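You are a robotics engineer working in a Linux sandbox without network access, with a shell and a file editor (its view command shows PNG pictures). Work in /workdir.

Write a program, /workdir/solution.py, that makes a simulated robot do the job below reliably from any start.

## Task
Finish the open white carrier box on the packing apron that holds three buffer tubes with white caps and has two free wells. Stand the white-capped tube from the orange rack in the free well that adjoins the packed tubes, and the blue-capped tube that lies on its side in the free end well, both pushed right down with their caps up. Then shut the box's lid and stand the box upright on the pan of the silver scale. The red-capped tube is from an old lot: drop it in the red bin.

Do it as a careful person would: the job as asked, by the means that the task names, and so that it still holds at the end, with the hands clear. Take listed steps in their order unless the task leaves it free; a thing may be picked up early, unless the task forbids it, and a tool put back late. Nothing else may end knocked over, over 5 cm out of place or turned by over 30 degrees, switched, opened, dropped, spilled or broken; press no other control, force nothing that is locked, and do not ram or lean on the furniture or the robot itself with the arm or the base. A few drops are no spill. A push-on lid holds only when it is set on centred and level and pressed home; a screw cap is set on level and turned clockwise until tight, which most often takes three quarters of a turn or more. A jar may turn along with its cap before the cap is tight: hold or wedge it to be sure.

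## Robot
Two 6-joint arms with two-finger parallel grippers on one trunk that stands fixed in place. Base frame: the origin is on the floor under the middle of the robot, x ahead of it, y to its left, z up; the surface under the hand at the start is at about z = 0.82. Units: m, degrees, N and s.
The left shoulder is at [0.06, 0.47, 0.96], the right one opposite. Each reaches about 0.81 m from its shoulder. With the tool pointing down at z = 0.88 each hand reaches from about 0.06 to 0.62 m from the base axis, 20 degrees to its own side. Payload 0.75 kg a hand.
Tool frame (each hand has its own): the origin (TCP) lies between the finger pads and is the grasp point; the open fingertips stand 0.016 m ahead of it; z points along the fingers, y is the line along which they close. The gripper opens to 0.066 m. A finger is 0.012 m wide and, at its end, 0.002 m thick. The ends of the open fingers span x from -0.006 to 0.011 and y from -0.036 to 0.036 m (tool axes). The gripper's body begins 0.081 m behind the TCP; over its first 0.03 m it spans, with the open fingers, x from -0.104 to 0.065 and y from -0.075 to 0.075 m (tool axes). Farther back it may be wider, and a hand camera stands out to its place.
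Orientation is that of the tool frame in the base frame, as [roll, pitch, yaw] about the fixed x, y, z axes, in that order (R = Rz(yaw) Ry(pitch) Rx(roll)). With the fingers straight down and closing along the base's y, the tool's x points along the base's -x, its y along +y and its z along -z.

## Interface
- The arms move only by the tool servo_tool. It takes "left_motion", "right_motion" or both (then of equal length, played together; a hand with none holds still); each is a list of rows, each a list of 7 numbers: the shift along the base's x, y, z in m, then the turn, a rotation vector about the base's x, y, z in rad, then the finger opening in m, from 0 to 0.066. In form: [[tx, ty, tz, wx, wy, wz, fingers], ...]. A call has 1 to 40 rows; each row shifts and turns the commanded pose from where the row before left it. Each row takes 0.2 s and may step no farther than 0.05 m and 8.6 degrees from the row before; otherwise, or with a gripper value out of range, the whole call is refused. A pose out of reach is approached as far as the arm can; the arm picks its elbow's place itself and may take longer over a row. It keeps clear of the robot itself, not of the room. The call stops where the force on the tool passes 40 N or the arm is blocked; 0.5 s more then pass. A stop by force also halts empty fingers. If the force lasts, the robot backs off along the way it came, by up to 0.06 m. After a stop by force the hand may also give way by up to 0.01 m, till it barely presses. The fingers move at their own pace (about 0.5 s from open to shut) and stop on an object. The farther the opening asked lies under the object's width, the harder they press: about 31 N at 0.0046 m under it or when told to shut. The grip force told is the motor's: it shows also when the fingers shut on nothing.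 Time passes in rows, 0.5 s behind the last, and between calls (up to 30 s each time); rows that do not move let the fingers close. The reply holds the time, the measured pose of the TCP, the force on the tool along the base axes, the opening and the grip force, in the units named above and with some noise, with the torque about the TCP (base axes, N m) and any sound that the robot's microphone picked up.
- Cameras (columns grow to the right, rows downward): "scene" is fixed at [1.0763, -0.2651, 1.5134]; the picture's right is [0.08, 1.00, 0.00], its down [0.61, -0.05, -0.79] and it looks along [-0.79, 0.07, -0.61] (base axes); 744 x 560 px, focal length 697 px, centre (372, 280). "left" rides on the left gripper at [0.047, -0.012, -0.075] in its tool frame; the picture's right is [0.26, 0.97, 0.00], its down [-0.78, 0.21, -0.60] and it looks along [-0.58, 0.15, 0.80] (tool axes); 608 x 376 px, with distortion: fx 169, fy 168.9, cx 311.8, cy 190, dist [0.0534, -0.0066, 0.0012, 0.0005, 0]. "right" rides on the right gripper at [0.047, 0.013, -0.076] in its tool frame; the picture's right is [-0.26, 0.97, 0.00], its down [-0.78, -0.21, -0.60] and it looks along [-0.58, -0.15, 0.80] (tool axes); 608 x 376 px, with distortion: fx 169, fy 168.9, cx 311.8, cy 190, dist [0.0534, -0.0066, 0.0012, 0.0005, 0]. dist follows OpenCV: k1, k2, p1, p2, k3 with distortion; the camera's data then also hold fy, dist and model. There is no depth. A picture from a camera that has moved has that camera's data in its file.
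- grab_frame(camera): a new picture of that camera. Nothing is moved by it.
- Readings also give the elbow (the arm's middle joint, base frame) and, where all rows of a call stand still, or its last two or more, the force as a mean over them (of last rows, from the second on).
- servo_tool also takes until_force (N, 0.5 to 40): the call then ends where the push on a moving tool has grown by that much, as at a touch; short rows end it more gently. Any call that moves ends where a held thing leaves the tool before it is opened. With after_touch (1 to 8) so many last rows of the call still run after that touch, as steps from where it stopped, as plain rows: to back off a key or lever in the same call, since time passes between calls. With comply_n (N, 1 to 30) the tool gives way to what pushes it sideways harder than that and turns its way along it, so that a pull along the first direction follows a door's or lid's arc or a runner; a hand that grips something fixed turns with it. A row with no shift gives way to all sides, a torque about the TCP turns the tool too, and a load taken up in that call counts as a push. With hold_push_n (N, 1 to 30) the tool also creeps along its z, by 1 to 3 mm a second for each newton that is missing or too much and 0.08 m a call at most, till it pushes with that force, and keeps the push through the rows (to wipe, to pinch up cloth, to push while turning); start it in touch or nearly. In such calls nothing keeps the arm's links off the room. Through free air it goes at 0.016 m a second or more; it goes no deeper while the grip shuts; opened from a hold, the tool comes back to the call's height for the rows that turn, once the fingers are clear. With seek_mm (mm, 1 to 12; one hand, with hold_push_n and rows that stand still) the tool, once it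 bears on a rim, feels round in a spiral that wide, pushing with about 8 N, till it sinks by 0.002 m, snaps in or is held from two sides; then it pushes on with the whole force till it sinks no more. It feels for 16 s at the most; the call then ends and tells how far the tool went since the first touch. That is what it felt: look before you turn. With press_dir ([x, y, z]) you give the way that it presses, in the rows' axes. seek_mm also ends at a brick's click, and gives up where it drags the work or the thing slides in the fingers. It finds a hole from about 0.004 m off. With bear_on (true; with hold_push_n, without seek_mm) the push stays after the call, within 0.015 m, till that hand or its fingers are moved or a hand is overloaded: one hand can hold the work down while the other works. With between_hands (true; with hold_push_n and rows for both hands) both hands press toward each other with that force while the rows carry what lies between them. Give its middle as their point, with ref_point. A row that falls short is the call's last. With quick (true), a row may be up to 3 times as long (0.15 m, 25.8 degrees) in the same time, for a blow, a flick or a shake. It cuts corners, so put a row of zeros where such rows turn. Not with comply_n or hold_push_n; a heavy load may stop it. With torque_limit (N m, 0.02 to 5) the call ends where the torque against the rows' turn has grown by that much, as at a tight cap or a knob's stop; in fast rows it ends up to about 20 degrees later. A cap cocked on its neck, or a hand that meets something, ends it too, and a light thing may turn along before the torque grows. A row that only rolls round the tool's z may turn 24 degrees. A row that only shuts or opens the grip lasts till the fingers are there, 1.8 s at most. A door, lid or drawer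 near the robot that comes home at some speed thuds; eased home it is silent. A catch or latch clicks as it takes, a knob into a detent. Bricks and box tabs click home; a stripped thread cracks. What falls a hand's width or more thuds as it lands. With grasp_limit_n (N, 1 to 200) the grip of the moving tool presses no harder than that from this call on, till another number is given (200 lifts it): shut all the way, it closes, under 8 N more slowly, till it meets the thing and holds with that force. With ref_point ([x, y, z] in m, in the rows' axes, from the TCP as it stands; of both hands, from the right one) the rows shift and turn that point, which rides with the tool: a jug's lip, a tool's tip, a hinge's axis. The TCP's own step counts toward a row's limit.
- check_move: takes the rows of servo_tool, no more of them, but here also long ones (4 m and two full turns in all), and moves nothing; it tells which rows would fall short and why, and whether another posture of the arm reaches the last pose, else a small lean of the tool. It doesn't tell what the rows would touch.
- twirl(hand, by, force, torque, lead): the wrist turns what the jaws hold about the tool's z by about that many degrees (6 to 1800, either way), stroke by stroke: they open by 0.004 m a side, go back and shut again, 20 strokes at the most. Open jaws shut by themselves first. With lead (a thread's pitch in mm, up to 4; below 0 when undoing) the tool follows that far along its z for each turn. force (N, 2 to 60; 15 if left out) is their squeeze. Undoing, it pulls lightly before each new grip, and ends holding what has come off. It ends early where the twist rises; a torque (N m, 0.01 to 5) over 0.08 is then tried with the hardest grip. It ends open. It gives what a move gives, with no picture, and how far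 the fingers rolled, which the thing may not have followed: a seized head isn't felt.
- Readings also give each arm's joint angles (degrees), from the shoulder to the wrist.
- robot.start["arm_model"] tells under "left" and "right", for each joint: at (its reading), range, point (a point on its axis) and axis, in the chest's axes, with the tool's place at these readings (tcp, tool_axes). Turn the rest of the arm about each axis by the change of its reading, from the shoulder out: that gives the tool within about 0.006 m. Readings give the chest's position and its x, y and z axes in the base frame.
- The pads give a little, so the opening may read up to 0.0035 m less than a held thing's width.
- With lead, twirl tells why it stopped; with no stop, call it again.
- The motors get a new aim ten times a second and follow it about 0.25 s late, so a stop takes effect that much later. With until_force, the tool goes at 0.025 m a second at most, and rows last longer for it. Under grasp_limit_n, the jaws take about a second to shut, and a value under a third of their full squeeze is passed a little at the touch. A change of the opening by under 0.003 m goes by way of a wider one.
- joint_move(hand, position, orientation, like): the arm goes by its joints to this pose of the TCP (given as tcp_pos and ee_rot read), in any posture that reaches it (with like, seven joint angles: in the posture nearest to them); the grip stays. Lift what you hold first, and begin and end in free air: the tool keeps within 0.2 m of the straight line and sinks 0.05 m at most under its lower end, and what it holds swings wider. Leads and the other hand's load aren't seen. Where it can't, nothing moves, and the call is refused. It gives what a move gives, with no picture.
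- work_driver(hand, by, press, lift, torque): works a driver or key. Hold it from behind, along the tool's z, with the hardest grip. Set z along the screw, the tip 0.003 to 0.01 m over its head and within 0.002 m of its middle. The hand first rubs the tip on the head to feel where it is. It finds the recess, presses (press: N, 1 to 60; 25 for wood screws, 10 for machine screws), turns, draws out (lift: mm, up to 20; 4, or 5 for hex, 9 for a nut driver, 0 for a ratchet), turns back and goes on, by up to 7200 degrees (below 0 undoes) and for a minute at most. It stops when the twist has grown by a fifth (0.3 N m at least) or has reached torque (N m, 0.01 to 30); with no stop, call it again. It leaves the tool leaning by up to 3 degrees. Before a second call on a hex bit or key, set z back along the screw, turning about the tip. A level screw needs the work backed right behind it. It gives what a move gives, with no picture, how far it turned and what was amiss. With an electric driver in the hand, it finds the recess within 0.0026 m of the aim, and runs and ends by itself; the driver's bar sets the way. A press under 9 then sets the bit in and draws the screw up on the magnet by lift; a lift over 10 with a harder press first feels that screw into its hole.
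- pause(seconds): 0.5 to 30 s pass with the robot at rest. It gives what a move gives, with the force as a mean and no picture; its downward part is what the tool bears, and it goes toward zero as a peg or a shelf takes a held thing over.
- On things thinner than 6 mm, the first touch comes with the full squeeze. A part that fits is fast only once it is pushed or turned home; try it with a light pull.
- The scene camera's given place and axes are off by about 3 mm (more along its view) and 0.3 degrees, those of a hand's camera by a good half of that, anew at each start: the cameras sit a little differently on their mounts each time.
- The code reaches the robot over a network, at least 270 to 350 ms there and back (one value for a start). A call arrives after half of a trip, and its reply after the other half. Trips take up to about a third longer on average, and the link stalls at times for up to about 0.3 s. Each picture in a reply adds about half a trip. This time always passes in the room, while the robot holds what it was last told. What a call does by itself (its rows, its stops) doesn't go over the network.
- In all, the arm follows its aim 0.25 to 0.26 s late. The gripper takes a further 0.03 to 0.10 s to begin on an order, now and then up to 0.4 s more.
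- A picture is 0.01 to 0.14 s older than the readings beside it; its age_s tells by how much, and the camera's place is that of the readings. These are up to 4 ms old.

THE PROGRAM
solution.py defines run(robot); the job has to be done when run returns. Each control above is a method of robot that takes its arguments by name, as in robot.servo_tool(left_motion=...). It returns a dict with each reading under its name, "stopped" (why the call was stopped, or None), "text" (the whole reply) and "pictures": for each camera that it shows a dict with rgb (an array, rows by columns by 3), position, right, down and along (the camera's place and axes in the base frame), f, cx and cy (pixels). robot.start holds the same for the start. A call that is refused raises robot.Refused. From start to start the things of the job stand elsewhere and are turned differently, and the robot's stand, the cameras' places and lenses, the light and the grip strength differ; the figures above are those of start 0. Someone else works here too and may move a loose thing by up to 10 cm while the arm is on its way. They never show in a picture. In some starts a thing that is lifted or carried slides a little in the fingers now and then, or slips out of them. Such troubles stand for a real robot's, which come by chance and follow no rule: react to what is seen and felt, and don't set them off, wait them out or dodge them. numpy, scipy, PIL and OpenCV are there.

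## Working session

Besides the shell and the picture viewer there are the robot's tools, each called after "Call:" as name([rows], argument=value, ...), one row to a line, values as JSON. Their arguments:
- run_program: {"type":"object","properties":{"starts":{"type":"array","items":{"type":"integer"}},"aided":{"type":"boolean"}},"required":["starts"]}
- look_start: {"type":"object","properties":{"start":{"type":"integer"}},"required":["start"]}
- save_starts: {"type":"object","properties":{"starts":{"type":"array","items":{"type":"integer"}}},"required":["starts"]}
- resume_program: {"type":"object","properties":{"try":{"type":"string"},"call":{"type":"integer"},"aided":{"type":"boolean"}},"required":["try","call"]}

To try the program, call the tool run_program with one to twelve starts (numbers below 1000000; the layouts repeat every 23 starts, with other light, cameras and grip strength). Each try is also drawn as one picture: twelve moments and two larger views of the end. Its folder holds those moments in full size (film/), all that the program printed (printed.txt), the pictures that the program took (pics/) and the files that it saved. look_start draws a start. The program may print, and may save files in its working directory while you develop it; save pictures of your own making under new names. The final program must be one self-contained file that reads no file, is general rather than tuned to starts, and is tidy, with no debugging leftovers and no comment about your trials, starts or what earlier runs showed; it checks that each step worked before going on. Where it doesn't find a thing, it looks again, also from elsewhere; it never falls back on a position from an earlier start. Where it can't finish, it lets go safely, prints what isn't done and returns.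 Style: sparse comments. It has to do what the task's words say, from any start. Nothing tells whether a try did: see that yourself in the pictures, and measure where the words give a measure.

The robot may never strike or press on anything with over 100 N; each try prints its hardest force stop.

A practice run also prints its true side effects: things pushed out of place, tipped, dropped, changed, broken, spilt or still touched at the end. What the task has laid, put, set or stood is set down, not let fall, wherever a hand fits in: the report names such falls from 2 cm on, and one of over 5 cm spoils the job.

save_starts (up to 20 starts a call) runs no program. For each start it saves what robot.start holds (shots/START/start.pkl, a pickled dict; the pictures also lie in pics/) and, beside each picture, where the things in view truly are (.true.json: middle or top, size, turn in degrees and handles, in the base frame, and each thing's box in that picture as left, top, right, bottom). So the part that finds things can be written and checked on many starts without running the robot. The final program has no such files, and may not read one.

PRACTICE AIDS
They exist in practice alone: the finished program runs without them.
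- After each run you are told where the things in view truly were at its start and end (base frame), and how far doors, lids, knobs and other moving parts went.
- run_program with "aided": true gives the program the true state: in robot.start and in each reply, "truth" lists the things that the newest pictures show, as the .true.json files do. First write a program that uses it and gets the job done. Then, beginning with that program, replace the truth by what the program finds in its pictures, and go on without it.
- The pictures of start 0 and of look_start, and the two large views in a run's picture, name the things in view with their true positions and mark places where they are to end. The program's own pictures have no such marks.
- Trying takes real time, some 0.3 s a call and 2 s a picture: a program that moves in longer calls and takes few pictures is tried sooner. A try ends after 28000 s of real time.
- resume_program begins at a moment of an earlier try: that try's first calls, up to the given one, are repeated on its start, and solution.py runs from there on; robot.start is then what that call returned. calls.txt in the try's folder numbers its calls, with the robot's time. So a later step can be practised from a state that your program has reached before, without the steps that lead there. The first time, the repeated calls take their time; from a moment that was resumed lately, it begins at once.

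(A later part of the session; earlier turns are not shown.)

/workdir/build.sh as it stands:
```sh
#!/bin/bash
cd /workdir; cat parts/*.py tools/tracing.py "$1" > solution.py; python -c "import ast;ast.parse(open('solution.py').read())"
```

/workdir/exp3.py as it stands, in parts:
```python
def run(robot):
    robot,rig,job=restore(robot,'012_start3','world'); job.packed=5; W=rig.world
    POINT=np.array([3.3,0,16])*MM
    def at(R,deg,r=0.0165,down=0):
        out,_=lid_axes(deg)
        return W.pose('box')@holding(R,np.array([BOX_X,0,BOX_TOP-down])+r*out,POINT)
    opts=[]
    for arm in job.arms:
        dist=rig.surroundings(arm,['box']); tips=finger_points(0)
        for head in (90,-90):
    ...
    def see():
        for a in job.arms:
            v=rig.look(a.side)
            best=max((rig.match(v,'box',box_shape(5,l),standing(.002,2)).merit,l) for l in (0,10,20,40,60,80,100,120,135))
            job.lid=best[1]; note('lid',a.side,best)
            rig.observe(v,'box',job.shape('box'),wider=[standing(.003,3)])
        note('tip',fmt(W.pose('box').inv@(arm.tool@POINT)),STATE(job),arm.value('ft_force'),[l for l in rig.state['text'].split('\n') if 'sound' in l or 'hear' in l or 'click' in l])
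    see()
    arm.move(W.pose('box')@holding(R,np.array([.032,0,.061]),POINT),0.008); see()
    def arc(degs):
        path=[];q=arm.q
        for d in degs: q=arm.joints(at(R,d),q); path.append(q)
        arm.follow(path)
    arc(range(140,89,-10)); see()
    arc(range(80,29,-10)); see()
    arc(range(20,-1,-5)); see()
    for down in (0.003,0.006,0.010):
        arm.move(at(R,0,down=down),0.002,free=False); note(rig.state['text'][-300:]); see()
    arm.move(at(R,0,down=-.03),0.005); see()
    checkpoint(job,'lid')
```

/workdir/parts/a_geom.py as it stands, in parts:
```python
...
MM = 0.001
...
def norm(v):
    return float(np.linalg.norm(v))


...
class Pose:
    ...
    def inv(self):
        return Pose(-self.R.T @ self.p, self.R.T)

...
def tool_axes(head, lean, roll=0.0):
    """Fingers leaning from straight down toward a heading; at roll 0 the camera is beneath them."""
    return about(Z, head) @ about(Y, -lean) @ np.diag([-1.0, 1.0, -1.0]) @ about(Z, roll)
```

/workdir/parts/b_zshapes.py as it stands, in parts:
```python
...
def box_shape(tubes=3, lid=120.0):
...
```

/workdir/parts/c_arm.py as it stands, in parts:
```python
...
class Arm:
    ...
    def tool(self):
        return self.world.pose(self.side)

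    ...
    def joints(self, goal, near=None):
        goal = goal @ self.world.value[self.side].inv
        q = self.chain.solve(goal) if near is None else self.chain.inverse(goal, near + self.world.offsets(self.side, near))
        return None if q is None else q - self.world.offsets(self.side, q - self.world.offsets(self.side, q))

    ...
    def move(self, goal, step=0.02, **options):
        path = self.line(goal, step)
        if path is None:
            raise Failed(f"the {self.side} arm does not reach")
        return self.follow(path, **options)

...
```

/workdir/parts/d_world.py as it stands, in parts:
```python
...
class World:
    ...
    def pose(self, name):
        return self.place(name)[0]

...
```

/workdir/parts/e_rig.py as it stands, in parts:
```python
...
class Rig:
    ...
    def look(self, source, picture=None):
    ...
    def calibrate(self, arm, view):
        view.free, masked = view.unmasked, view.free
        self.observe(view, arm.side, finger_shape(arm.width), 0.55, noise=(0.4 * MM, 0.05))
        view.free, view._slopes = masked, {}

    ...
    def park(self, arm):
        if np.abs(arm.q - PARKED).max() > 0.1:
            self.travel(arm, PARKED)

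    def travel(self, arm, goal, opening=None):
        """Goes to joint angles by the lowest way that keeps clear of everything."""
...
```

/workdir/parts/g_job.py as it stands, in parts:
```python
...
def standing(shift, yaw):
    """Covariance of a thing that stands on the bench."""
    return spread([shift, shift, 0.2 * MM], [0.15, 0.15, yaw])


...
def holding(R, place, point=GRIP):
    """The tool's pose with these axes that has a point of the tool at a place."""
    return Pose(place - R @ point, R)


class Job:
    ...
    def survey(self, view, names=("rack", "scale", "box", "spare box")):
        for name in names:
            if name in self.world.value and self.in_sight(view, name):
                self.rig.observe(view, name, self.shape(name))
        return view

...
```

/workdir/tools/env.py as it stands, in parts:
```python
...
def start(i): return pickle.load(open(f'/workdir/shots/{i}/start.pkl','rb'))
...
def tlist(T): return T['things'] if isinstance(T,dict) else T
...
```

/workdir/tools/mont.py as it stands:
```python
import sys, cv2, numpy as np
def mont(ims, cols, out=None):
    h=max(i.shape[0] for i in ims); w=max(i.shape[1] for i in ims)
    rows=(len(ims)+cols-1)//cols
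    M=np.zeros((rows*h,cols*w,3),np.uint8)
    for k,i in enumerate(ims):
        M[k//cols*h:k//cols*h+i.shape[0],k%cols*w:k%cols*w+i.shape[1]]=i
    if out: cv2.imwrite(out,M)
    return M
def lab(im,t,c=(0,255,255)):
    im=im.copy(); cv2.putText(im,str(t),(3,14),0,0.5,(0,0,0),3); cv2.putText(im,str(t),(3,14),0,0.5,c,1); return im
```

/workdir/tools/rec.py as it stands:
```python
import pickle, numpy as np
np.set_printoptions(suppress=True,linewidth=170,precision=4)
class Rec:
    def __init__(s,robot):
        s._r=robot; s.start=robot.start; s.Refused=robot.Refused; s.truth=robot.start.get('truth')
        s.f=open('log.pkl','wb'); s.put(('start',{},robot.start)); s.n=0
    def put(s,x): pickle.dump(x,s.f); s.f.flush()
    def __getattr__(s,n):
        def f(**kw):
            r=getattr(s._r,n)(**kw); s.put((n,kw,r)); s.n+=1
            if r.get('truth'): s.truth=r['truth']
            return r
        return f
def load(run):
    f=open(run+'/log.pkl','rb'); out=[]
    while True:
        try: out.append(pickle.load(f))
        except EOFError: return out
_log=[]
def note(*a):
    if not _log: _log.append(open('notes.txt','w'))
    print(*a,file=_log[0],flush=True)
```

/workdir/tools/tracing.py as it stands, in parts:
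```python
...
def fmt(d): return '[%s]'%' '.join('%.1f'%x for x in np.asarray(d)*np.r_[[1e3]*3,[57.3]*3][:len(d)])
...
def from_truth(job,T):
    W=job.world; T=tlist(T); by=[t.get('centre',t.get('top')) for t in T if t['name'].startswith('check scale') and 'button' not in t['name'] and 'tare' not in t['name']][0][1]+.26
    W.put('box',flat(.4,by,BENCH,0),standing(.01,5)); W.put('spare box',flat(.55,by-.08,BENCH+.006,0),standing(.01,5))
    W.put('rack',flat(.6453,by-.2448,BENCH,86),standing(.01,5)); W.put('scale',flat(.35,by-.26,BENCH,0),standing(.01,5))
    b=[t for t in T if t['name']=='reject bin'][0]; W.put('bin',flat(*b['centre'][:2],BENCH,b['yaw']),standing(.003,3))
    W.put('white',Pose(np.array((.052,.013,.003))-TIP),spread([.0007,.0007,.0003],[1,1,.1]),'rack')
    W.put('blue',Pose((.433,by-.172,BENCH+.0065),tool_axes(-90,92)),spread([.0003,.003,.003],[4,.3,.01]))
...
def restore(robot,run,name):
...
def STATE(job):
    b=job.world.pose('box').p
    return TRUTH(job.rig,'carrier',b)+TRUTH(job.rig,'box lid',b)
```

View /workdir/runs/013_start3/film.png

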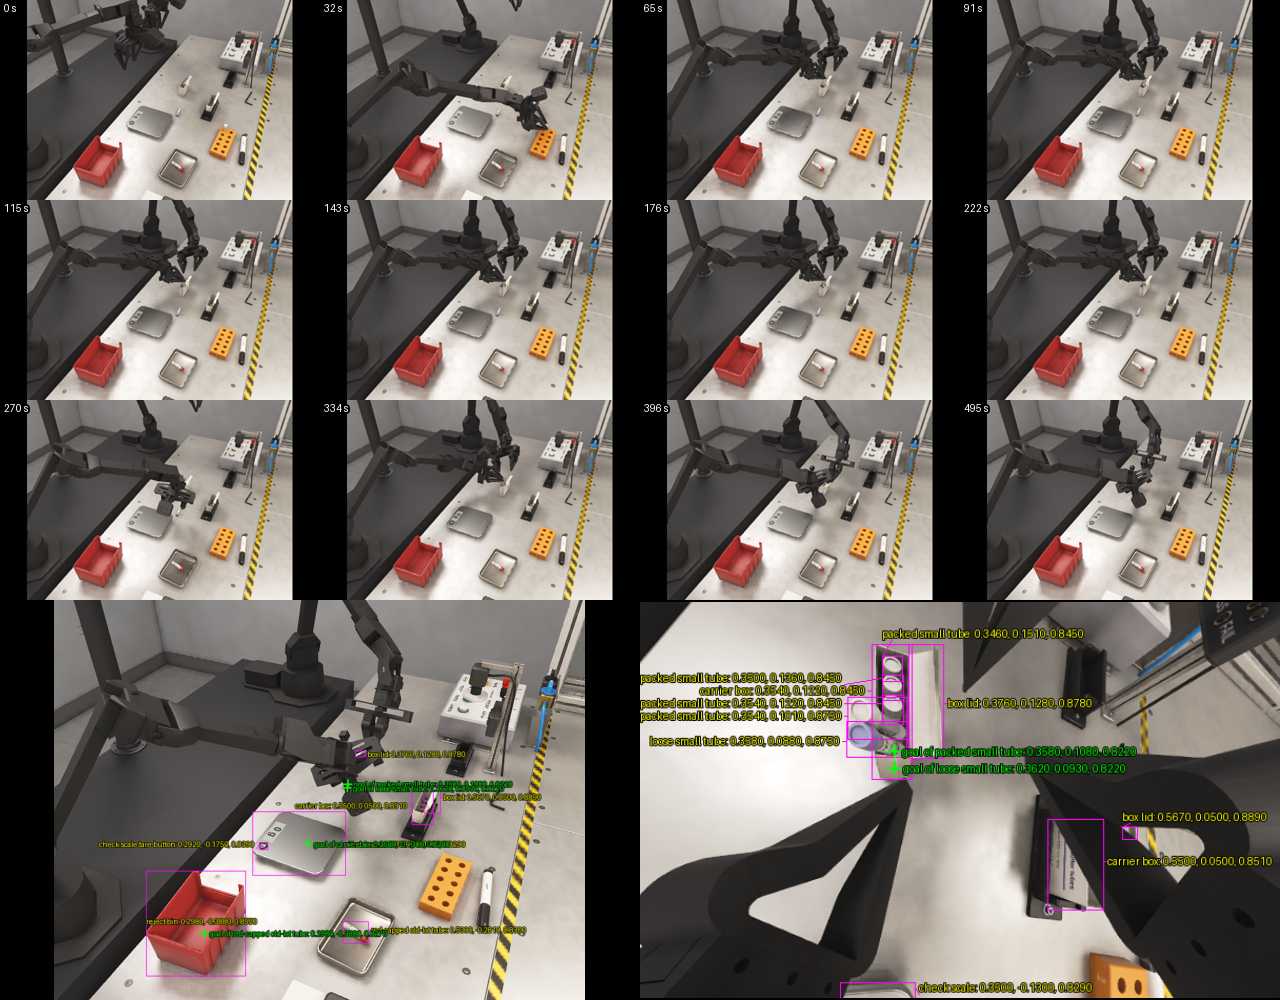

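```bash
cd /workdir && python - <<'E'
exec(open('tools/env.py').read())
L=load('runs/013_start3')
for k,(n,kw,r) in enumerate(L[:10]):
    T=r.get('truth')
    if T: print(k,n,[(t['name'][:6],t.get('centre'),t.get('tilt',t.get('now'))) for t in tlist(T) if t['name'].startswith(('packed','loose','carrier','box lid')) and t['centre'][0]<.5])
print(L[0][2].keys())
print(L[1][2]['text'])
E
head -3 runs/013_start3/calls.txt; sed -n 150,165p runs/013_start3/calls.txt; ls runs/013_start3 runs/013_start3/film
```

```text
0 start [('packed', [0.4, 0.114, 0.875], 30), ('loose ', [0.4, 0.099, 0.875], 30), ('box li', [0.423, 0.134, 0.883], 123.2), ('carrie', [0.405, 0.133, 0.845], 0), ('packed', [0.404, 0.163, 0.845], 0), ('packed', [0.404, 0.148, 0.845], 0), ('packed', [0.405, 0.133, 0.845], 0)]
1 servo_tool [('packed', [0.4, 0.114, 0.875], 30), ('loose ', [0.4, 0.099, 0.875], 30), ('box li', [0.423, 0.134, 0.883], 123.2), ('carrie', [0.405, 0.133, 0.845], 0), ('packed', [0.405, 0.133, 0.845], 0), ('packed', [0.404, 0.148, 0.845], 0), ('packed', [0.404, 0.163, 0.845], 0)]
2 servo_tool [('packed', [0.4, 0.114, 0.875], 30), ('loose ', [0.4, 0.099, 0.875], 30), ('box li', [0.423, 0.134, 0.883], 123.2), ('carrie', [0.405, 0.133, 0.845], 0), ('packed', [0.405, 0.133, 0.845], 0), ('packed', [0.404, 0.148, 0.845], 0), ('packed', [0.404, 0.163, 0.845], 0)]
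3 grab_frame [('packed', [0.4, 0.114, 0.875], 30), ('loose ', [0.4, 0.099, 0.875], 30), ('box li', [0.423, 0.134, 0.883], 123.2), ('carrie', [0.405, 0.133, 0.845], 0), ('packed', [0.405, 0.133, 0.845], 0), ('packed', [0.404, 0.148, 0.845], 0), ('packed', [0.404, 0.163, 0.845], 0)]
4 servo_tool [('packed', [0.4, 0.114, 0.875], 30), ('loose ', [0.4, 0.099, 0.875], 30), ('box li', [0.423, 0.134, 0.883], 123.2), ('carrie', [0.405, 0.133, 0.845], 0), ('packed', [0.404, 0.148, 0.845], 0), ('packed', [0.405, 0.133, 0.845], 0), ('packed', [0.404, 0.163, 0.845], 0)]
5 grab_frame [('packed', [0.4, 0.114, 0.875], 30), ('loose ', [0.4, 0.099, 0.875], 30), ('box li', [0.423, 0.134, 0.883], 123.2), ('carrie', [0.405, 0.133, 0.845], 0), ('packed', [0.404, 0.148, 0.845], 0), ('packed', [0.405, 0.133, 0.845], 0), ('packed', [0.404, 0.163, 0.845], 0)]
6 grab_frame [('packed', [0.4, 0.114, 0.875], 30), ('loose ', [0.4, 0.099, 0.875], 30), ('box li', [0.423, 0.134, 0.883], 123.2), ('carrie', [0.405, 0.133, 0.845], 0), ('packed', [0.404, 0.148, 0.845], 0), ('packed', [0.405, 0.133, 0.845], 0), ('packed', [0.404, 0.163, 0.845], 0)]
7 servo_tool [('packed', [0.395, 0.113, 0.875], 30), ('loose ', [0.396, 0.098, 0.875], 30), ('box li', [0.421, 0.134, 0.88], 143.9), ('carrie', [0.4, 0.133, 0.846], 0), ('packed', [0.399, 0.148, 0.845], 0), ('packed', [0.4, 0.132, 0.845], 0), ('packed', [0.398, 0.163, 0.845], 0)]
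8 grab_frame [('packed', [0.395, 0.113, 0.875], 30), ('loose ', [0.396, 0.098, 0.875], 29), ('box li', [0.421, 0.134, 0.88], 143.8), ('carrie', [0.4, 0.133, 0.845], 0), ('packed', [0.399, 0.148, 0.845], 0), ('packed', [0.4, 0.132, 0.845], 0), ('packed', [0.398, 0.163, 0.845], 0)]
9 grab_frame [('packed', [0.395, 0.113, 0.875], 30), ('loose ', [0.396, 0.098, 0.875], 29), ('box li', [0.421, 0.134, 0.88], 143.7), ('carrie', [0.4, 0.133, 0.845], 0), ('packed', [0.399, 0.148, 0.845], 0), ('packed', [0.4, 0.133, 0.845], 0), ('packed', [0.398, 0.163, 0.845], 0)]
dict_keys(['stopped', 'text', 'time_s', 'left_tcp_pos', 'left_ee_rot', 'left_ft_force', 'left_wrist_torque', 'left_grip_width', 'left_grip_force', 'left_joint angles', 'left_elbow', 'right_tcp_pos', 'right_ee_rot', 'right_ft_force', 'right_wrist_torque', 'right_grip_width', 'right_grip_force', 'right_joint angles', 'right_elbow', "right joints allow a turn about the tool's z of", 'chest position', 'chest axes', 'truth', 'pictures', 'arm_model'])
time_s: 365.1
left_tcp_pos: [0.3246, 0.4938, 1.0984]
left_ee_rot: [-180.0, 12.1, -174.9]
left_ft_force: [1.7, -0.3, 1.2]
left_wrist_torque: [0.08, 0.29, 0.05]
left_grip_width: 0.0663
left_grip_force: 0.0
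left_joint angles: [-5.2, -25.2, 0.0, 108.1, 0.1, 85.1, -0.2]
left_elbow: [-0.0118, 0.463, 1.2597]
right_tcp_pos: [0.3471, 0.108, 0.9185]
right_ee_rot: [179.0, 68.5, -158.5]
right_ft_force: [1.4, 4.7, -1.8]
right_wrist_torque: [0.03, 0.11, 0.11]
right_grip_width: 0.0164
right_grip_force: 0.1
right_joint angles: [77.1, 44.8, 0.0, 72.7, -84.2, 49.6, 108.8]
right_elbow: [0.1155, -0.2235, 1.1295]
left joints allow a turn about the tool's z of: [170.0, -170.0]
chest position: [-0.0001, -0.0001, 0.9599]
chest axes: [[1.0, 0.0, 0.0], [0.0, 1.0, 0.0], [0.0, 0.0, 1.0]]
1 15.0 s servo_tool
2 20.2 s servo_tool
3 20.4 s grab_frame
150 339.9 s grab_frame
151 344.6 s servo_tool
152 344.9 s grab_frame
153 345.6 s grab_frame
154 350.3 s servo_tool
155 350.7 s grab_frame
156 351.3 s grab_frame
157 355.7 s servo_tool
158 358.4 s servo_tool
159 365.1 s servo_tool
160 374.7 s servo_tool
161 375.0 s grab_frame
162 381.2 s servo_tool
163 381.6 s grab_frame
164 386.8 s grab_frame
165 396.1 s servo_tool
runs/013_start3:
calls.txt
cp_lid.pkl
film
film.png
log.pkl
notes.txt
pics
printed.txt
seen.pkl
solution.py
tr

runs/013_start3/film:
00_0s.png
01_32s.png
02_65s.png
03_91s.png
04_115s.png
05_143s.png
06_176s.png
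07_222s.png
08_270s.png
09_334s.png
10_396s.png
11_495s.png
```

```bash
cd /workdir && python - <<'E'
s=open('exp3.py').read()
s=s.replace("robot,rig,job=restore(robot,'012_start3','world'); job.packed=5; W=rig.world","""robot=Rec(robot); rig=Rig(robot); job=Job(rig); from_truth(job,robot.start['truth']); W=rig.world
    job.survey(rig.look('scene',robot.start['pictures']['scene']))
    for a in job.arms:
        v=rig.look(a.side,robot.start['pictures'][a.side]); rig.calibrate(a,v); job.survey(v)""")
s=s.replace("box_shape(5,l),standing(.002,2)).merit,l) for l in (0,10,20,40,60,80,100,120,135))","box_shape(3,l),standing(.002,2)).merit,l) for l in (0,20,60,90,120))")
s=s.replace("note(rig.state['text'][-300:]); ","")
s=s.replace("    arc(range(140,89,-10)); see()","    arc(range(140,109,-10)); see()\n    arc(range(100,79,-10)); see()").replace("arc(range(80,29,-10))","arc(range(70,29,-10))")
s=s.replace("[l for l in rig.state['text'].split('\\n') if 'sound' in l or 'hear' in l or 'click' in l]","[(k,v) for k,v in rig.state.items() if not k.startswith(('left','right','chest','text','truth','pictures','time'))]")
open('exp3.py','w').write(s)
E
./build.sh exp3.py
```

```text
(no output)
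```

Call:
run_program(starts=[0], aided=true)

```text
start 0: the program crashed; ended at 112 s after 33 calls; force stops 0; side effects: none; picture: runs/014_start0/film.png
truly, at the start (base frame, m): packed small tube middle [0.636, -0.112, 0.846], turned -90.0 degrees; fourth well of the carrier box in dial pocket 3 top [0.4, 0.065, 0.822], turned -90.0 degrees; loose small tube middle [0.433, -0.073, 0.826], turned 0.0 degrees; last well of the carrier box in dial pocket 3 top [0.4, 0.05, 0.822], turned -90.0 degrees; box lid middle [0.417, 0.08, 0.883], turned to 120.0 degrees (shut 0.0, open 115.0); carrier box middle [0.4, 0.08, 0.845], turned -90.0 degrees; check scale pan top [0.368, -0.18, 0.838], turned -90.0 degrees; red-capped old-lot tube middle [0.53, -0.331, 0.83], turned -101.0 degrees; reject bin middle [0.351, -0.458, 0.855], turned 18.0 degrees; packed small tube middle [0.4, 0.08, 0.845], turned -16.0 degrees; packed small tube middle [0.4, 0.095, 0.845], turned -53.0 degrees; packed small tube middle [0.4, 0.11, 0.845], turned -90.0 degrees; check scale tare button middle [0.292, -0.225, 0.839], slid to -0.0 (shut 0.0, open 0.002); check scale middle [0.35, -0.18, 0.829], turned -90.0 degrees; box lid middle [0.567, 0.0, 0.889], turned to 120.0 degrees (shut 0.0, open 115.0); carrier box middle [0.55, 0.0, 0.851], turned -90.0 degrees
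truly, at the end (base frame, m): packed small tube middle [0.636, -0.112, 0.846], turned -90.0 degrees; fourth well of the carrier box in dial pocket 3 top [0.387, 0.054, 0.822], turned -87.0 degrees; loose small tube middle [0.433, -0.073, 0.826], turned 0.0 degrees; last well of the carrier box in dial pocket 3 top [0.388, 0.039, 0.822], turned -87.0 degrees; box lid middle [0.384, 0.069, 0.871], turned to -0.0 degrees (shut 0.0, open 115.0); carrier box middle [0.386, 0.069, 0.845], turned -87.0 degrees; check scale pan top [0.368, -0.18, 0.838], turned -90.0 degrees; red-capped old-lot tube middle [0.53, -0.331, 0.83], turned -101.0 degrees; reject bin middle [0.351, -0.458, 0.855], turned 18.0 degrees; carrier box middle [0.55, 0.0, 0.851], turned -90.0 degrees; box lid middle [0.567, 0.0, 0.889], turned to 120.0 degrees (shut 0.0, open 115.0); check scale middle [0.35, -0.18, 0.829], turned -90.0 degrees; check scale tare button middle [0.292, -0.225, 0.839], slid to -0.0 (shut 0.0, open 0.002); tube rack middle [0.645, -0.165, 0.831], turned -94.0 degrees; hex key middle [0.7, 0.16, 0.822], turned -100.0 degrees; steel tray middle [0.535, -0.335, 0.828], turned -95.0 degrees
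truly, parts that move: box lid turns from 0 (shut) to 115 (open) degrees: 120 at the start, 120 to 120 on the way, 120 at the end; check scale tare button slides from 0 (shut) to 2 (open) mm: -0 at the start, -0 to -0 on the way, -0 at the end; box lid turns from 0 (shut) to 115 (open) degrees: 120 at the start, 120 to 120 on the way, 120 at the end; box lid turns from 0 (shut) to 115 (open) degrees: 120 at the start, 120 to 120 on the way, 120 at the end; index button slides from 0 (shut) to 4 (open) mm: -0 at the start, -0 to -0 on the way, -0 at the end; reset button slides from 0 (shut) to 4 (open) mm: -0 at the start, -0 to -0 on the way, -0 at the end; emergency stop button slides from 0 (shut) to 7 (open) mm: 0 at the start, 0 to 0 on the way, 0 at the end; main switch turns from 0 (shut) to 90 (open) degrees: 90 at the start, 90 to 90 on the way, 90 at the end
Traceback (most recent call last):
  File "solution.py", line 1246, in run
    checkpoint(job,'lid')
    ~~~~~~~~~~^^^^^^^^^^^
  File "solution.py", line 1183, in checkpoint
    rig=job.rig; k=rig.robot.n+getattr(rig.robot,'first',0)
                   ~~~~~~~~~~~^~~~~~~~~~~~~~~~~~~~~~~~~~~~~
TypeError: unsupported operand type(s) for +: 'int' and 'function'
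```

```bash
cd /workdir && cut -c1-260 runs/014_start0/notes.txt | grep -v miss | tail -n +13
```

```text
PLAN lid 0.06 ['left', 'h-90 l15']
PLAN watch the box 0.46 ['', 100, 50, 180, 0.16]
  see 3 right box 0.70/0.69 n171 [4.1 -1.1 2.4 0.0 0.3 -0.4]  
lid left (np.float64(0.7670306362670272), 120)
  see 5 left box 0.77/0.76 n52 [-0.1 1.9 -0.5 0.1 0.5 0.2]  
lid right (np.float64(0.7100007947472804), 120)
  see 6 right box 0.71/0.71 n171 [-0.0 -0.3 -0.3 -0.1 0.4 -0.0]  
tip [32.6 -2.4 93.2] [([0.4, 0.08, 0.845], 0, -90.0), ([0.417, 0.08, 0.883], 120.0, None)] [ 4.9 -3.6  2.4] [('stopped', None)]
lid left (np.float64(0.8028623025425746), 120)
  see 8 left box 0.81/0.80 n54 [0.5 0.2 0.9 -0.4 -0.1 0.2]  
lid right (np.float64(0.7100536789732349), 120)
  see 9 right box 0.71/0.71 n166 [-0.0 0.0 -0.0 -0.2 0.2 0.1]  
tip [31.9 1.0 58.9] [([0.4, 0.08, 0.845], 0, -90.0), ([0.417, 0.08, 0.883], 120.0, None)] [ 4.  -2.3  0.4] [('stopped', None)]
lid left (np.float64(0.630206784778984), 120)
  see 11 left box 0.75/0.70 n50 [-8.8 0.5 0.2 -0.0 -0.0 1.2] wide 
lid right (np.float64(0.7028153890150987), 120)
  see 12 right box 0.70/0.70 n153 [-1.1 0.2 -0.1 -0.1 -0.1 0.1]  
tip [25.3 -0.1 62.7] [([0.391, 0.08, 0.845], 0, -89.0), ([0.406, 0.081, 0.884], 111.2, None)] [ 0.5 -0.5 -4.8] [('stopped', None)]
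lid left (np.float64(0.5852718862451853), 0)
  see 14 left box 0.65/0.64 n39 [-4.9 0.4 -0.1 -0.0 0.2 1.4] wide 
lid right (np.float64(0.6380011815422786), 90)
  see 15 right box 0.64/0.64 n131 [-1.0 -0.2 -0.2 -0.0 -0.1 -0.1]  
tip [12.8 0.7 66.3] [([0.386, 0.08, 0.845], 0, -87.0), ([0.394, 0.08, 0.884], 80.1, None)] [ 9.  -8.8  0.2] [('stopped', None)]
lid left (np.float64(0.608801203171266), 20)
  see 17 left box 0.61/0.61 n16 [-1.0 -0.0 0.1 -0.0 -0.0 0.1] wide 
lid right (np.float64(0.6065653164850031), 20)
  see 18 right box 0.61/0.61 n90 [0.3 0.2 0.2 0.0 -0.1 0.0]  
tip [-1.8 1.0 60.6] [([0.385, 0.081, 0.845], 0, -87.0), ([0.384, 0.08, 0.875], 20.5, None)] [-5.   4.4 -2.8] [('stopped', None)]
lid left (np.float64(0.6463826795891132), 0)
  see 20 left box 0.65/0.65 n15 [-0.8 -1.8 0.2 -0.0 -0.0 0.1] wide 
lid right (np.float64(0.5933912926561912), 0)
  see 21 right box 0.59/0.59 n90 [0.2 -0.2 -0.0 0.1 -0.3 -0.2]  
tip [-3.7 0.1 54.9] [([0.385, 0.079, 0.845], 0, -87.0), ([0.382, 0.078, 0.87], -0.0, None)] [ 7.7 -6.6  4.6] [('stopped', None), ('heard', 'thud')]
lid left (np.float64(0.6545470052614359), 0)
  see 23 left box 0.66/0.66 n15 [-0.2 -2.2 0.2 -0.0 -0.0 0.4] wide 
lid right (np.float64(0.5943663360032453), 0)
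  see 24 right box 0.60/0.59 n90 [0.1 -0.8 -0.3 0.1 -0.3 -0.2]  
tip [-3.7 0.2 54.7] [([0.384, 0.076, 0.845], 0, -87.0), ([0.382, 0.075, 0.87], -0.0, None)] [ 4.5 -3.1 14. ] [('stopped', None)]
lid left (np.float64(0.6531874783674108), 0)
  see 26 left box 0.66/0.66 n15 [0.7 -2.4 0.2 -0.0 0.0 0.4] wide 
lid right (np.float64(0.5947172869812878), 0)
  see 27 right box 0.59/0.59 n91 [0.6 -0.6 -0.2 0.2 -0.1 -0.4]  
tip [-3.8 0.1 54.7] [([0.386, 0.073, 0.845], 0, -87.0), ([0.384, 0.073, 0.87], -0.0, None)] [-9.8 11.2 11.3] [('stopped', None)]
lid left (np.float64(0.6401940706096572), 0)
  see 29 left box 0.67/0.65 n15 [1.6 -3.7 0.3 -0.0 0.0 0.6] wide 
lid right (np.float64(0.5991110692645463), 0)
  see 30 right box 0.60/0.59 n90 [0.1 -0.6 -0.1 0.1 -0.1 -0.3]  
tip [-3.6 0.1 54.4] [([0.388, 0.069, 0.845], 0, -87.0), ([0.385, 0.069, 0.87], -0.0, None)] [-8.8 11.3 13.9] [('stopped', None)]
lid left (np.float64(0.6730889576123269), 0)
  see 32 left box 0.66/0.65 n17 [-1.3 -0.5 0.1 -0.1 0.1 0.0]  
lid right (np.float64(0.6017774750108013), 0)
  see 33 right box 0.60/0.58 n95 [-1.4 0.3 0.4 0.1 0.0 0.1]  
tip [-4.9 0.8 80.3] [([0.386, 0.069, 0.845], 0, -87.0), ([0.384, 0.069, 0.871], -0.0, None)] [ 1.9 -2.4 -0.6] [('stopped', None)]
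```

```bash
cd /workdir && sed -i "s/getattr(rig.robot,'first',0)/vars(rig.robot).get('first',0)/" tools/tracing.py && cat > exp3.py <<'E'

def run(robot):
    robot=Rec(robot); rig=Rig(robot); job=Job(rig); from_truth(job,robot.start['truth']); W=rig.world
    job.survey(rig.look('scene',robot.start['pictures']['scene']))
    for a in job.arms:
        v=rig.look(a.side,robot.start['pictures'][a.side]); rig.calibrate(a,v); job.survey(v)
    variant=[i for i in (0,8,13) if np.allclose(_pk.load(open(f'/workdir/shots/{i}/start.pkl','rb'))['left_tcp_pos'],robot.start['left_tcp_pos'],atol=2e-3)][0]
    POINT=np.array([3.3,0,16])*MM
    arm=job.arms[0]; R=tool_axes(-90,15)
    def at(x,z): return box@holding(R,np.array([x,0,z])*MM,POINT)
    box=W.pose('box')
    rig.park(job.arms[1])
    rig.travel(arm,arm.joints(at(5,130)),0.066); job.survey(rig.look(arm.side)); box=W.pose('box')
    arm.move(at(36,95),opening=0.0); job.survey(rig.look(arm.side)); box=W.pose('box')
    way={0:[(36,46),(12,68)],8:[(36,62),(12,62)],13:[(36,56),(27,58),(12,67)]}[variant]+[(5,66),(-1,62),(-4,56),(-4,50)]
    arm.move(at(*way[0]),0.008); job.survey(rig.look(arm.side)); box=W.pose('box')
    for a,b in zip(way,way[1:]):
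        n=max(1,round(norm(np.subtract(a,b))/4))
        for p in np.linspace(a,b,n+1)[1:]:
            arm.move(at(*p),0.002); rig.robot.grab_frame(camera='scene')
            note('want',p.round(1),'tip',fmt(box.inv@(arm.tool@POINT)),STATE(job),rig.state.get('heard'))
    arm.move(at(-4,90),0.01)
E
./build.sh exp3.py
```

```text
(no output)
```

Call:
run_program(starts=[0,8,13], aided=true)

```text
start 0: the program ran to its end; ended at 73 s after 40 calls; force stops 0; side effects: none; picture: runs/015_start0/film.png
truly, at the start (base frame, m): packed small tube middle [0.636, -0.112, 0.846], turned -90.0 degrees; fourth well of the carrier box in dial pocket 3 top [0.4, 0.065, 0.822], turned -90.0 degrees; loose small tube middle [0.433, -0.073, 0.826], turned 0.0 degrees; last well of the carrier box in dial pocket 3 top [0.4, 0.05, 0.822], turned -90.0 degrees; box lid middle [0.417, 0.08, 0.883], turned to 120.0 degrees (shut 0.0, open 115.0); carrier box middle [0.4, 0.08, 0.845], turned -90.0 degrees; check scale pan top [0.368, -0.18, 0.838], turned -90.0 degrees; red-capped old-lot tube middle [0.53, -0.331, 0.83], turned -101.0 degrees; reject bin middle [0.351, -0.458, 0.855], turned 18.0 degrees; packed small tube middle [0.4, 0.08, 0.845], turned -16.0 degrees; packed small tube middle [0.4, 0.095, 0.845], turned -53.0 degrees; packed small tube middle [0.4, 0.11, 0.845], turned -90.0 degrees; check scale tare button middle [0.292, -0.225, 0.839], slid to -0.0 (shut 0.0, open 0.002); check scale middle [0.35, -0.18, 0.829], turned -90.0 degrees; box lid middle [0.567, 0.0, 0.889], turned to 120.0 degrees (shut 0.0, open 115.0); carrier box middle [0.55, 0.0, 0.851], turned -90.0 degrees
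truly, at the end (base frame, m): packed small tube middle [0.636, -0.112, 0.846], turned -90.0 degrees; fourth well of the carrier box in dial pocket 3 top [0.357, 0.069, 0.822], turned -89.0 degrees; loose small tube middle [0.433, -0.073, 0.826], turned 0.0 degrees; last well of the carrier box in dial pocket 3 top [0.357, 0.054, 0.822], turned -89.0 degrees; box lid middle [0.379, 0.084, 0.878], turned to 150.0 degrees (shut 0.0, open 115.0); carrier box middle [0.356, 0.084, 0.845], turned -89.0 degrees; check scale pan top [0.368, -0.18, 0.838], turned -90.0 degrees; red-capped old-lot tube middle [0.53, -0.331, 0.83], turned -101.0 degrees; reject bin middle [0.351, -0.458, 0.855], turned 18.0 degrees; packed small tube middle [0.356, 0.084, 0.845], turned -15.0 degrees; packed small tube middle [0.356, 0.099, 0.845], turned -53.0 degrees; packed small tube middle [0.355, 0.115, 0.845], turned -89.0 degrees; carrier box middle [0.55, 0.0, 0.851], turned -90.0 degrees; box lid middle [0.567, 0.0, 0.889], turned to 120.0 degrees (shut 0.0, open 115.0); check scale middle [0.35, -0.18, 0.829], turned -90.0 degrees; print button middle [0.513, -0.565, 0.9], slid to -0.0 (shut 0.0, open 0.004)
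truly, parts that move: box lid turns from 0 (shut) to 115 (open) degrees: 120 at the start, 120 to 120 on the way, 120 at the end; check scale tare button slides from 0 (shut) to 2 (open) mm: -0 at the start, -0 to -0 on the way, -0 at the end; box lid turns from 0 (shut) to 115 (open) degrees: 120 at the start, 120 to 120 on the way, 120 at the end; print button slides from 0 (shut) to 4 (open) mm: -0 at the start, -0 to -0 on the way, -0 at the end; printer lid turns from 0 (shut) to 105 (open) degrees: -0 at the start, -0 to -0 on the way, -0 at the end; box lid turns from 0 (shut) to 115 (open) degrees: 119.8 at the start, 119.5 to 119.8 on the way, 119.5 at the end; box lid turns from 0 (shut) to 115 (open) degrees: 117.8 at the start, 117.7 to 117.8 on the way, 117.7 at the end; box lid turns from 0 (shut) to 115 (open) degrees: 117.3 at the start, 117.3 to 117.3 on the way, 117.3 at the end

start 8: the program ran to its end; ended at 65 s after 36 calls; force stops 0; side effects: none; picture: runs/015_start8/film.png
truly, at the start (base frame, m): packed small tube middle [0.636, -0.112, 0.846], turned -90.0 degrees; fourth well of the carrier box in dial pocket 3 top [0.4, 0.065, 0.822], turned -90.0 degrees; loose small tube middle [0.433, -0.073, 0.826], turned 0.0 degrees; last well of the carrier box in dial pocket 3 top [0.4, 0.05, 0.822], turned -90.0 degrees; box lid middle [0.417, 0.08, 0.883], turned to 120.0 degrees (shut 0.0, open 115.0); carrier box middle [0.4, 0.08, 0.845], turned -90.0 degrees; check scale pan top [0.368, -0.18, 0.838], turned -90.0 degrees; red-capped old-lot tube middle [0.53, -0.331, 0.83], turned -101.0 degrees; reject bin middle [0.283, -0.355, 0.855], turned -67.0 degrees; packed small tube middle [0.4, 0.08, 0.845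], turned -16.0 degrees; packed small tube middle [0.4, 0.095, 0.845], turned -53.0 degrees; packed small tube middle [0.4, 0.11, 0.845], turned -90.0 degrees; check scale tare button middle [0.292, -0.225, 0.839], slid to -0.0 (shut 0.0, open 0.002); check scale middle [0.35, -0.18, 0.829], turned -90.0 degrees; box lid middle [0.567, 0.0, 0.889], turned to 120.0 degrees (shut 0.0, open 115.0); carrier box middle [0.55, 0.0, 0.851], turned -90.0 degrees
truly, at the end (base frame, m): packed small tube middle [0.636, -0.112, 0.846], turned -90.0 degrees; fourth well of the carrier box in dial pocket 3 top [0.358, 0.065, 0.822], turned -90.0 degrees; loose small tube middle [0.433, -0.073, 0.826], turned 0.0 degrees; last well of the carrier box in dial pocket 3 top [0.359, 0.05, 0.822], turned -90.0 degrees; box lid middle [0.38, 0.08, 0.879], turned to 149.5 degrees (shut 0.0, open 115.0); carrier box middle [0.358, 0.08, 0.845], turned -90.0 degrees; check scale pan top [0.368, -0.18, 0.838], turned -90.0 degrees; red-capped old-lot tube middle [0.53, -0.331, 0.83], turned -101.0 degrees; reject bin middle [0.283, -0.355, 0.855], turned -67.0 degrees; packed small tube middle [0.358, 0.08, 0.845], turned -16.0 degrees; packed small tube middle [0.358, 0.095, 0.845], turned -53.0 degrees; packed small tube middle [0.357, 0.111, 0.845], turned -89.0 degrees; carrier box middle [0.55, 0.0, 0.851], turned -90.0 degrees; box lid middle [0.567, 0.0, 0.889], turned to 120.0 degrees (shut 0.0, open 115.0); check scale middle [0.35, -0.18, 0.829], turned -90.0 degrees; print button middle [0.513, -0.565, 0.9], slid to -0.0 (shut 0.0, open 0.004)
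truly, parts that move: box lid turns from 0 (shut) to 115 (open) degrees: 120 at the start, 120 to 120.8 on the way, 120.8 at the end; check scale tare button slides from 0 (shut) to 2 (open) mm: -0 at the start, -0 to -0 on the way, -0 at the end; box lid turns from 0 (shut) to 115 (open) degrees: 120 at the start, 120 to 120 on the way, 120 at the end; printer lid turns from 0 (shut) to 105 (open) degrees: -0 at the start, -0 to -0 on the way, -0 at the end; top drawer slides from 0 (shut) to 340 (open) mm: 0 at the start, 0 to 0 on the way, 0 at the end; box lid turns from 0 (shut) to 115 (open) degrees: 125.4 at the start, 125.3 to 125.4 on the way, 125.3 at the end; box lid turns from 0 (shut) to 115 (open) degrees: 121.5 at the start, 121.5 to 121.5 on the way, 121.5 at the end; box lid turns from 0 (shut) to 115 (open) degrees: 123.7 at the start, 123.7 to 123.9 on the way, 123.9 at the end

start 13: the program ran to its end; ended at 67 s after 36 calls; force stops 0; side effects: none; picture: runs/015_start13/film.png
truly, at the start (base frame, m): packed small tube middle [0.636, -0.112, 0.846], turned -90.0 degrees; fourth well of the carrier box in dial pocket 3 top [0.4, 0.065, 0.822], turned -90.0 degrees; loose small tube middle [0.433, -0.073, 0.826], turned 0.0 degrees; last well of the carrier box in dial pocket 3 top [0.4, 0.05, 0.822], turned -90.0 degrees; box lid middle [0.417, 0.08, 0.883], turned to 120.0 degrees (shut 0.0, open 115.0); carrier box middle [0.4, 0.08, 0.845], turned -90.0 degrees; check scale pan top [0.368, -0.18, 0.838], turned -90.0 degrees; red-capped old-lot tube middle [0.53, -0.331, 0.83], turned -101.0 degrees; reject bin middle [0.299, -0.353, 0.855], turned -76.0 degrees; packed small tube middle [0.4, 0.095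, 0.845], turned -53.0 degrees; packed small tube middle [0.4, 0.08, 0.845], turned -16.0 degrees; packed small tube middle [0.4, 0.11, 0.845], turned -90.0 degrees; check scale tare button middle [0.292, -0.225, 0.839], slid to -0.0 (shut 0.0, open 0.002); check scale middle [0.35, -0.18, 0.829], turned -90.0 degrees; box lid middle [0.567, 0.0, 0.889], turned to 120.0 degrees (shut 0.0, open 115.0); carrier box middle [0.55, 0.0, 0.851], turned -90.0 degrees
truly, at the end (base frame, m): packed small tube middle [0.636, -0.112, 0.846], turned -90.0 degrees; fourth well of the carrier box in dial pocket 3 top [0.399, 0.064, 0.822], turned -90.0 degrees; loose small tube middle [0.433, -0.073, 0.826], turned 0.0 degrees; last well of the carrier box in dial pocket 3 top [0.399, 0.049, 0.822], turned -90.0 degrees; box lid middle [0.397, 0.079, 0.871], turned to -0.0 degrees (shut 0.0, open 115.0); carrier box middle [0.399, 0.079, 0.845], turned -90.0 degrees; check scale pan top [0.368, -0.18, 0.838], turned -90.0 degrees; red-capped old-lot tube middle [0.53, -0.331, 0.83], turned -101.0 degrees; reject bin middle [0.299, -0.353, 0.855], turned -76.0 degrees; packed small tube middle [0.399, 0.079, 0.845], turned -16.0 degrees; packed small tube middle [0.399, 0.094, 0.845], turned -53.0 degrees; packed small tube middle [0.399, 0.109, 0.845], turned -90.0 degrees; carrier box middle [0.55, 0.0, 0.851], turned -90.0 degrees; box lid middle [0.567, 0.0, 0.889], turned to 120.0 degrees (shut 0.0, open 115.0); check scale middle [0.35, -0.18, 0.829], turned -90.0 degrees; top drawer middle [0.342, 0.14, 0.655], slid to 0.0 (shut 0.0, open 0.34)
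truly, parts that move: box lid turns from 0 (shut) to 115 (open) degrees: 120 at the start, 109.9 to 120 on the way, 109.9 at the end; check scale tare button slides from 0 (shut) to 2 (open) mm: -0 at the start, -0 to -0 on the way, -0 at the end; box lid turns from 0 (shut) to 115 (open) degrees: 120 at the start, 120 to 120 on the way, 120 at the end; printer lid turns from 0 (shut) to 105 (open) degrees: -0 at the start, -0 to -0 on the way, -0 at the end; top drawer slides from 0 (shut) to 340 (open) mm: 0 at the start, 0 to 0 on the way, 0 at the end; box lid turns from 0 (shut) to 115 (open) degrees: 110 at the start, 29.9 to 110 on the way, 29.9 at the end; box lid turns from 0 (shut) to 115 (open) degrees: 17.4 at the start, 17.4 to 17.4 on the way, 17.4 at the end; box lid turns from 0 (shut) to 115 (open) degrees: 1.3 at the start, 1.3 to 1.3 on the way, 1.3 at the end
```

```bash
cd /workdir && for r in runs/015_*; do echo $r; grep want $r/notes.txt | cut -c1-200; done
```

```text
runs/015_start0
want [33.  48.8] tip [32.7 -1.0 48.6] [([0.398, 0.081, 0.845], 0, -88.0), ([0.414, 0.081, 0.883], 117.7, None)] None
want [30.  51.5] tip [30.0 0.9 49.0] [([0.396, 0.081, 0.845], 0, -87.0), ([0.412, 0.082, 0.883], 117.3, None)] None
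want [27.  54.2] tip [27.0 0.7 54.4] [([0.394, 0.081, 0.845], 0, -87.0), ([0.411, 0.082, 0.883], 120.6, None)] None
want [24. 57.] tip [24.4 -0.5 57.3] [([0.393, 0.081, 0.845], 0, -87.0), ([0.41, 0.081, 0.883], 121.8, None)] None
want [21.  59.8] tip [20.8 -0.5 61.3] [([0.392, 0.081, 0.845], 0, -87.0), ([0.408, 0.082, 0.883], 117.1, None)] None
want [18.  62.5] tip [17.5 -1.6 62.6] [([0.389, 0.081, 0.845], 0, -87.0), ([0.406, 0.082, 0.883], 118.3, None)] None
want [15.  65.2] tip [15.4 0.2 63.8] [([0.386, 0.082, 0.845], 0, -86.0), ([0.404, 0.083, 0.882], 125.1, None)] None
want [12. 68.] tip [12.3 0.2 69.5] [([0.385, 0.082, 0.845], 0, -86.0), ([0.403, 0.083, 0.883], 123.8, None)] None
want [ 8.5 67. ] tip [8.7 -0.1 67.9] [([0.381, 0.082, 0.845], 0, -86.0), ([0.399, 0.083, 0.882], 125.0, None)] None
want [ 5. 66.] tip [6.1 -0.3 67.6] [([0.377, 0.083, 0.845], 0, -87.0), ([0.395, 0.084, 0.882], 127.6, None)] None
want [ 2. 64.] tip [2.8 0.7 64.5] [([0.372, 0.083, 0.845], 0, -87.0), ([0.392, 0.084, 0.881], 138.4, None)] None
want [-1. 62.] tip [-1.0 0.5 62.9] [([0.367, 0.083, 0.845], 0, -88.0), ([0.388, 0.084, 0.879], 146.2, None)] None
want [-2.5 59. ] tip [-2.3 -0.8 58.3] [([0.363, 0.083, 0.845], 0, -90.0), ([0.385, 0.083, 0.878], 150.0, None)] None
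want [-4. 56.] tip [-4.7 0.4 55.9] [([0.359, 0.084, 0.845], 0, -90.0), ([0.381, 0.084, 0.878], 150.0, None)] None
want [-4. 53.] tip [-4.3 0.6 53.0] [([0.359, 0.084, 0.845], 0, -90.0), ([0.381, 0.084, 0.878], 150.0, None)] None
want [-4. 50.] tip [-4.7 0.5 50.0] [([0.357, 0.084, 0.845], 0, -90.0), ([0.379, 0.084, 0.878], 150.0, None)] None
runs/015_start13
want [31.5 57. ] tip [33.0 0.1 54.4] [([0.4, 0.08, 0.845], 0, -90.0), ([0.417, 0.08, 0.883], 120.0, None)] None
want [27. 58.] tip [27.0 0.1 58.4] [([0.4, 0.08, 0.845], 0, -90.0), ([0.414, 0.08, 0.884], 109.9, None)] None
want [23.2 60.2] tip [22.5 -1.6 60.2] [([0.399, 0.08, 0.845], 0, -90.0), ([0.412, 0.08, 0.884], 99.3, None)] None
want [19.5 62.5] tip [20.0 -0.1 62.7] [([0.399, 0.08, 0.845], 0, -90.0), ([0.411, 0.08, 0.884], 95.7, None)] None
want [15.8 64.8] tip [16.4 -0.7 63.3] [([0.399, 0.08, 0.845], 0, -90.0), ([0.409, 0.08, 0.884], 86.5, None)] None
want [12. 67.] tip [12.3 0.3 67.4] [([0.399, 0.08, 0.845], 0, -90.0), ([0.407, 0.08, 0.884], 80.7, None)] None
want [ 8.5 66.5] tip [8.7 -0.2 66.9] [([0.399, 0.08, 0.845], 0, -90.0), ([0.405, 0.08, 0.884], 70.9, None)] None
want [ 5. 66.] tip [5.0 1.0 67.0] [([0.399, 0.08, 0.845], 0, -90.0), ([0.403, 0.08, 0.882], 58.1, None)] None
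want [ 2. 64.] tip [2.8 -0.1 63.1] [([0.399, 0.08, 0.845], 0, -90.0), ([0.399, 0.08, 0.879], 38.9, None)] None
want [-1. 62.] tip [-1.4 0.0 62.9] [([0.399, 0.08, 0.845], 0, -90.0), ([0.398, 0.08, 0.877], 29.9, None)] None
want [-2.5 59. ] tip [-2.7 -0.6 59.5] [([0.399, 0.079, 0.846], 0, -90.0), ([0.397, 0.079, 0.875], 17.4, None)] None
want [-4. 56.] tip [-4.7 -0.4 55.8] [([0.398, 0.079, 0.846], 1, -90.0), ([0.395, 0.079, 0.871], 1.3, None)] None
want [-4. 53.] tip [-4.4 -0.2 55.0] [([0.398, 0.08, 0.845], 0, -90.0), ([0.396, 0.08, 0.871], -0.0, None)] thud
want [-4. 50.] tip [-2.9 -1.2 55.0] [([0.399, 0.079, 0.845], 0, -90.0), ([0.397, 0.079, 0.87], -0.0, None)] None
runs/015_start8
want [32. 62.] tip [30.1 -1.0 59.0] [([0.4, 0.08, 0.845], 0, -90.0), ([0.417, 0.08, 0.883], 120.8, None)] None
want [28. 62.] tip [29.0 -0.2 57.9] [([0.398, 0.08, 0.845], 0, -90.0), ([0.416, 0.08, 0.882], 125.3, None)] None
want [24. 62.] tip [24.4 -0.3 63.6] [([0.397, 0.08, 0.845], 0, -90.0), ([0.414, 0.081, 0.883], 121.5, None)] None
want [20. 62.] tip [20.9 0.7 63.8] [([0.393, 0.081, 0.845], 0, -89.0), ([0.411, 0.081, 0.883], 123.9, None)] None
want [16. 62.] tip [16.4 -0.4 62.0] [([0.386, 0.08, 0.845], 0, -89.0), ([0.406, 0.08, 0.882], 132.0, None)] None
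want [12. 62.] tip [11.0 -0.7 62.4] [([0.38, 0.08, 0.845], 0, -90.0), ([0.4, 0.08, 0.881], 137.0, None)] None
want [ 8.5 64. ] tip [8.3 -0.4 65.0] [([0.379, 0.08, 0.845], 0, -90.0), ([0.398, 0.08, 0.882], 131.6, None)] None
want [ 5. 66.] tip [5.3 0.0 65.9] [([0.377, 0.08, 0.845], 0, -90.0), ([0.396, 0.08, 0.882], 128.9, None)] None
want [ 2. 64.] tip [1.9 -1.7 64.5] [([0.372, 0.079, 0.845], 0, -92.0), ([0.392, 0.078, 0.881], 136.6, None)] None
want [-1. 62.] tip [-0.2 0.4 62.6] [([0.369, 0.08, 0.845], 0, -90.0), ([0.39, 0.08, 0.879], 144.7, None)] None
want [-2.5 59. ] tip [-2.7 0.9 59.0] [([0.364, 0.08, 0.845], 0, -90.0), ([0.386, 0.081, 0.878], 150.0, None)] None
want [-4. 56.] tip [-5.3 1.3 53.1] [([0.359, 0.08, 0.845], 0, -90.0), ([0.381, 0.08, 0.878], 150.0, None)] None
want [-4. 53.] tip [-4.0 0.7 53.2] [([0.359, 0.08, 0.845], 0, -90.0), ([0.381, 0.08, 0.878], 150.0, None)] None
want [-4. 50.] tip [-5.2 -0.4 52.0] [([0.358, 0.08, 0.845], 0, -90.0), ([0.381, 0.08, 0.878], 150.0, None)] None
```

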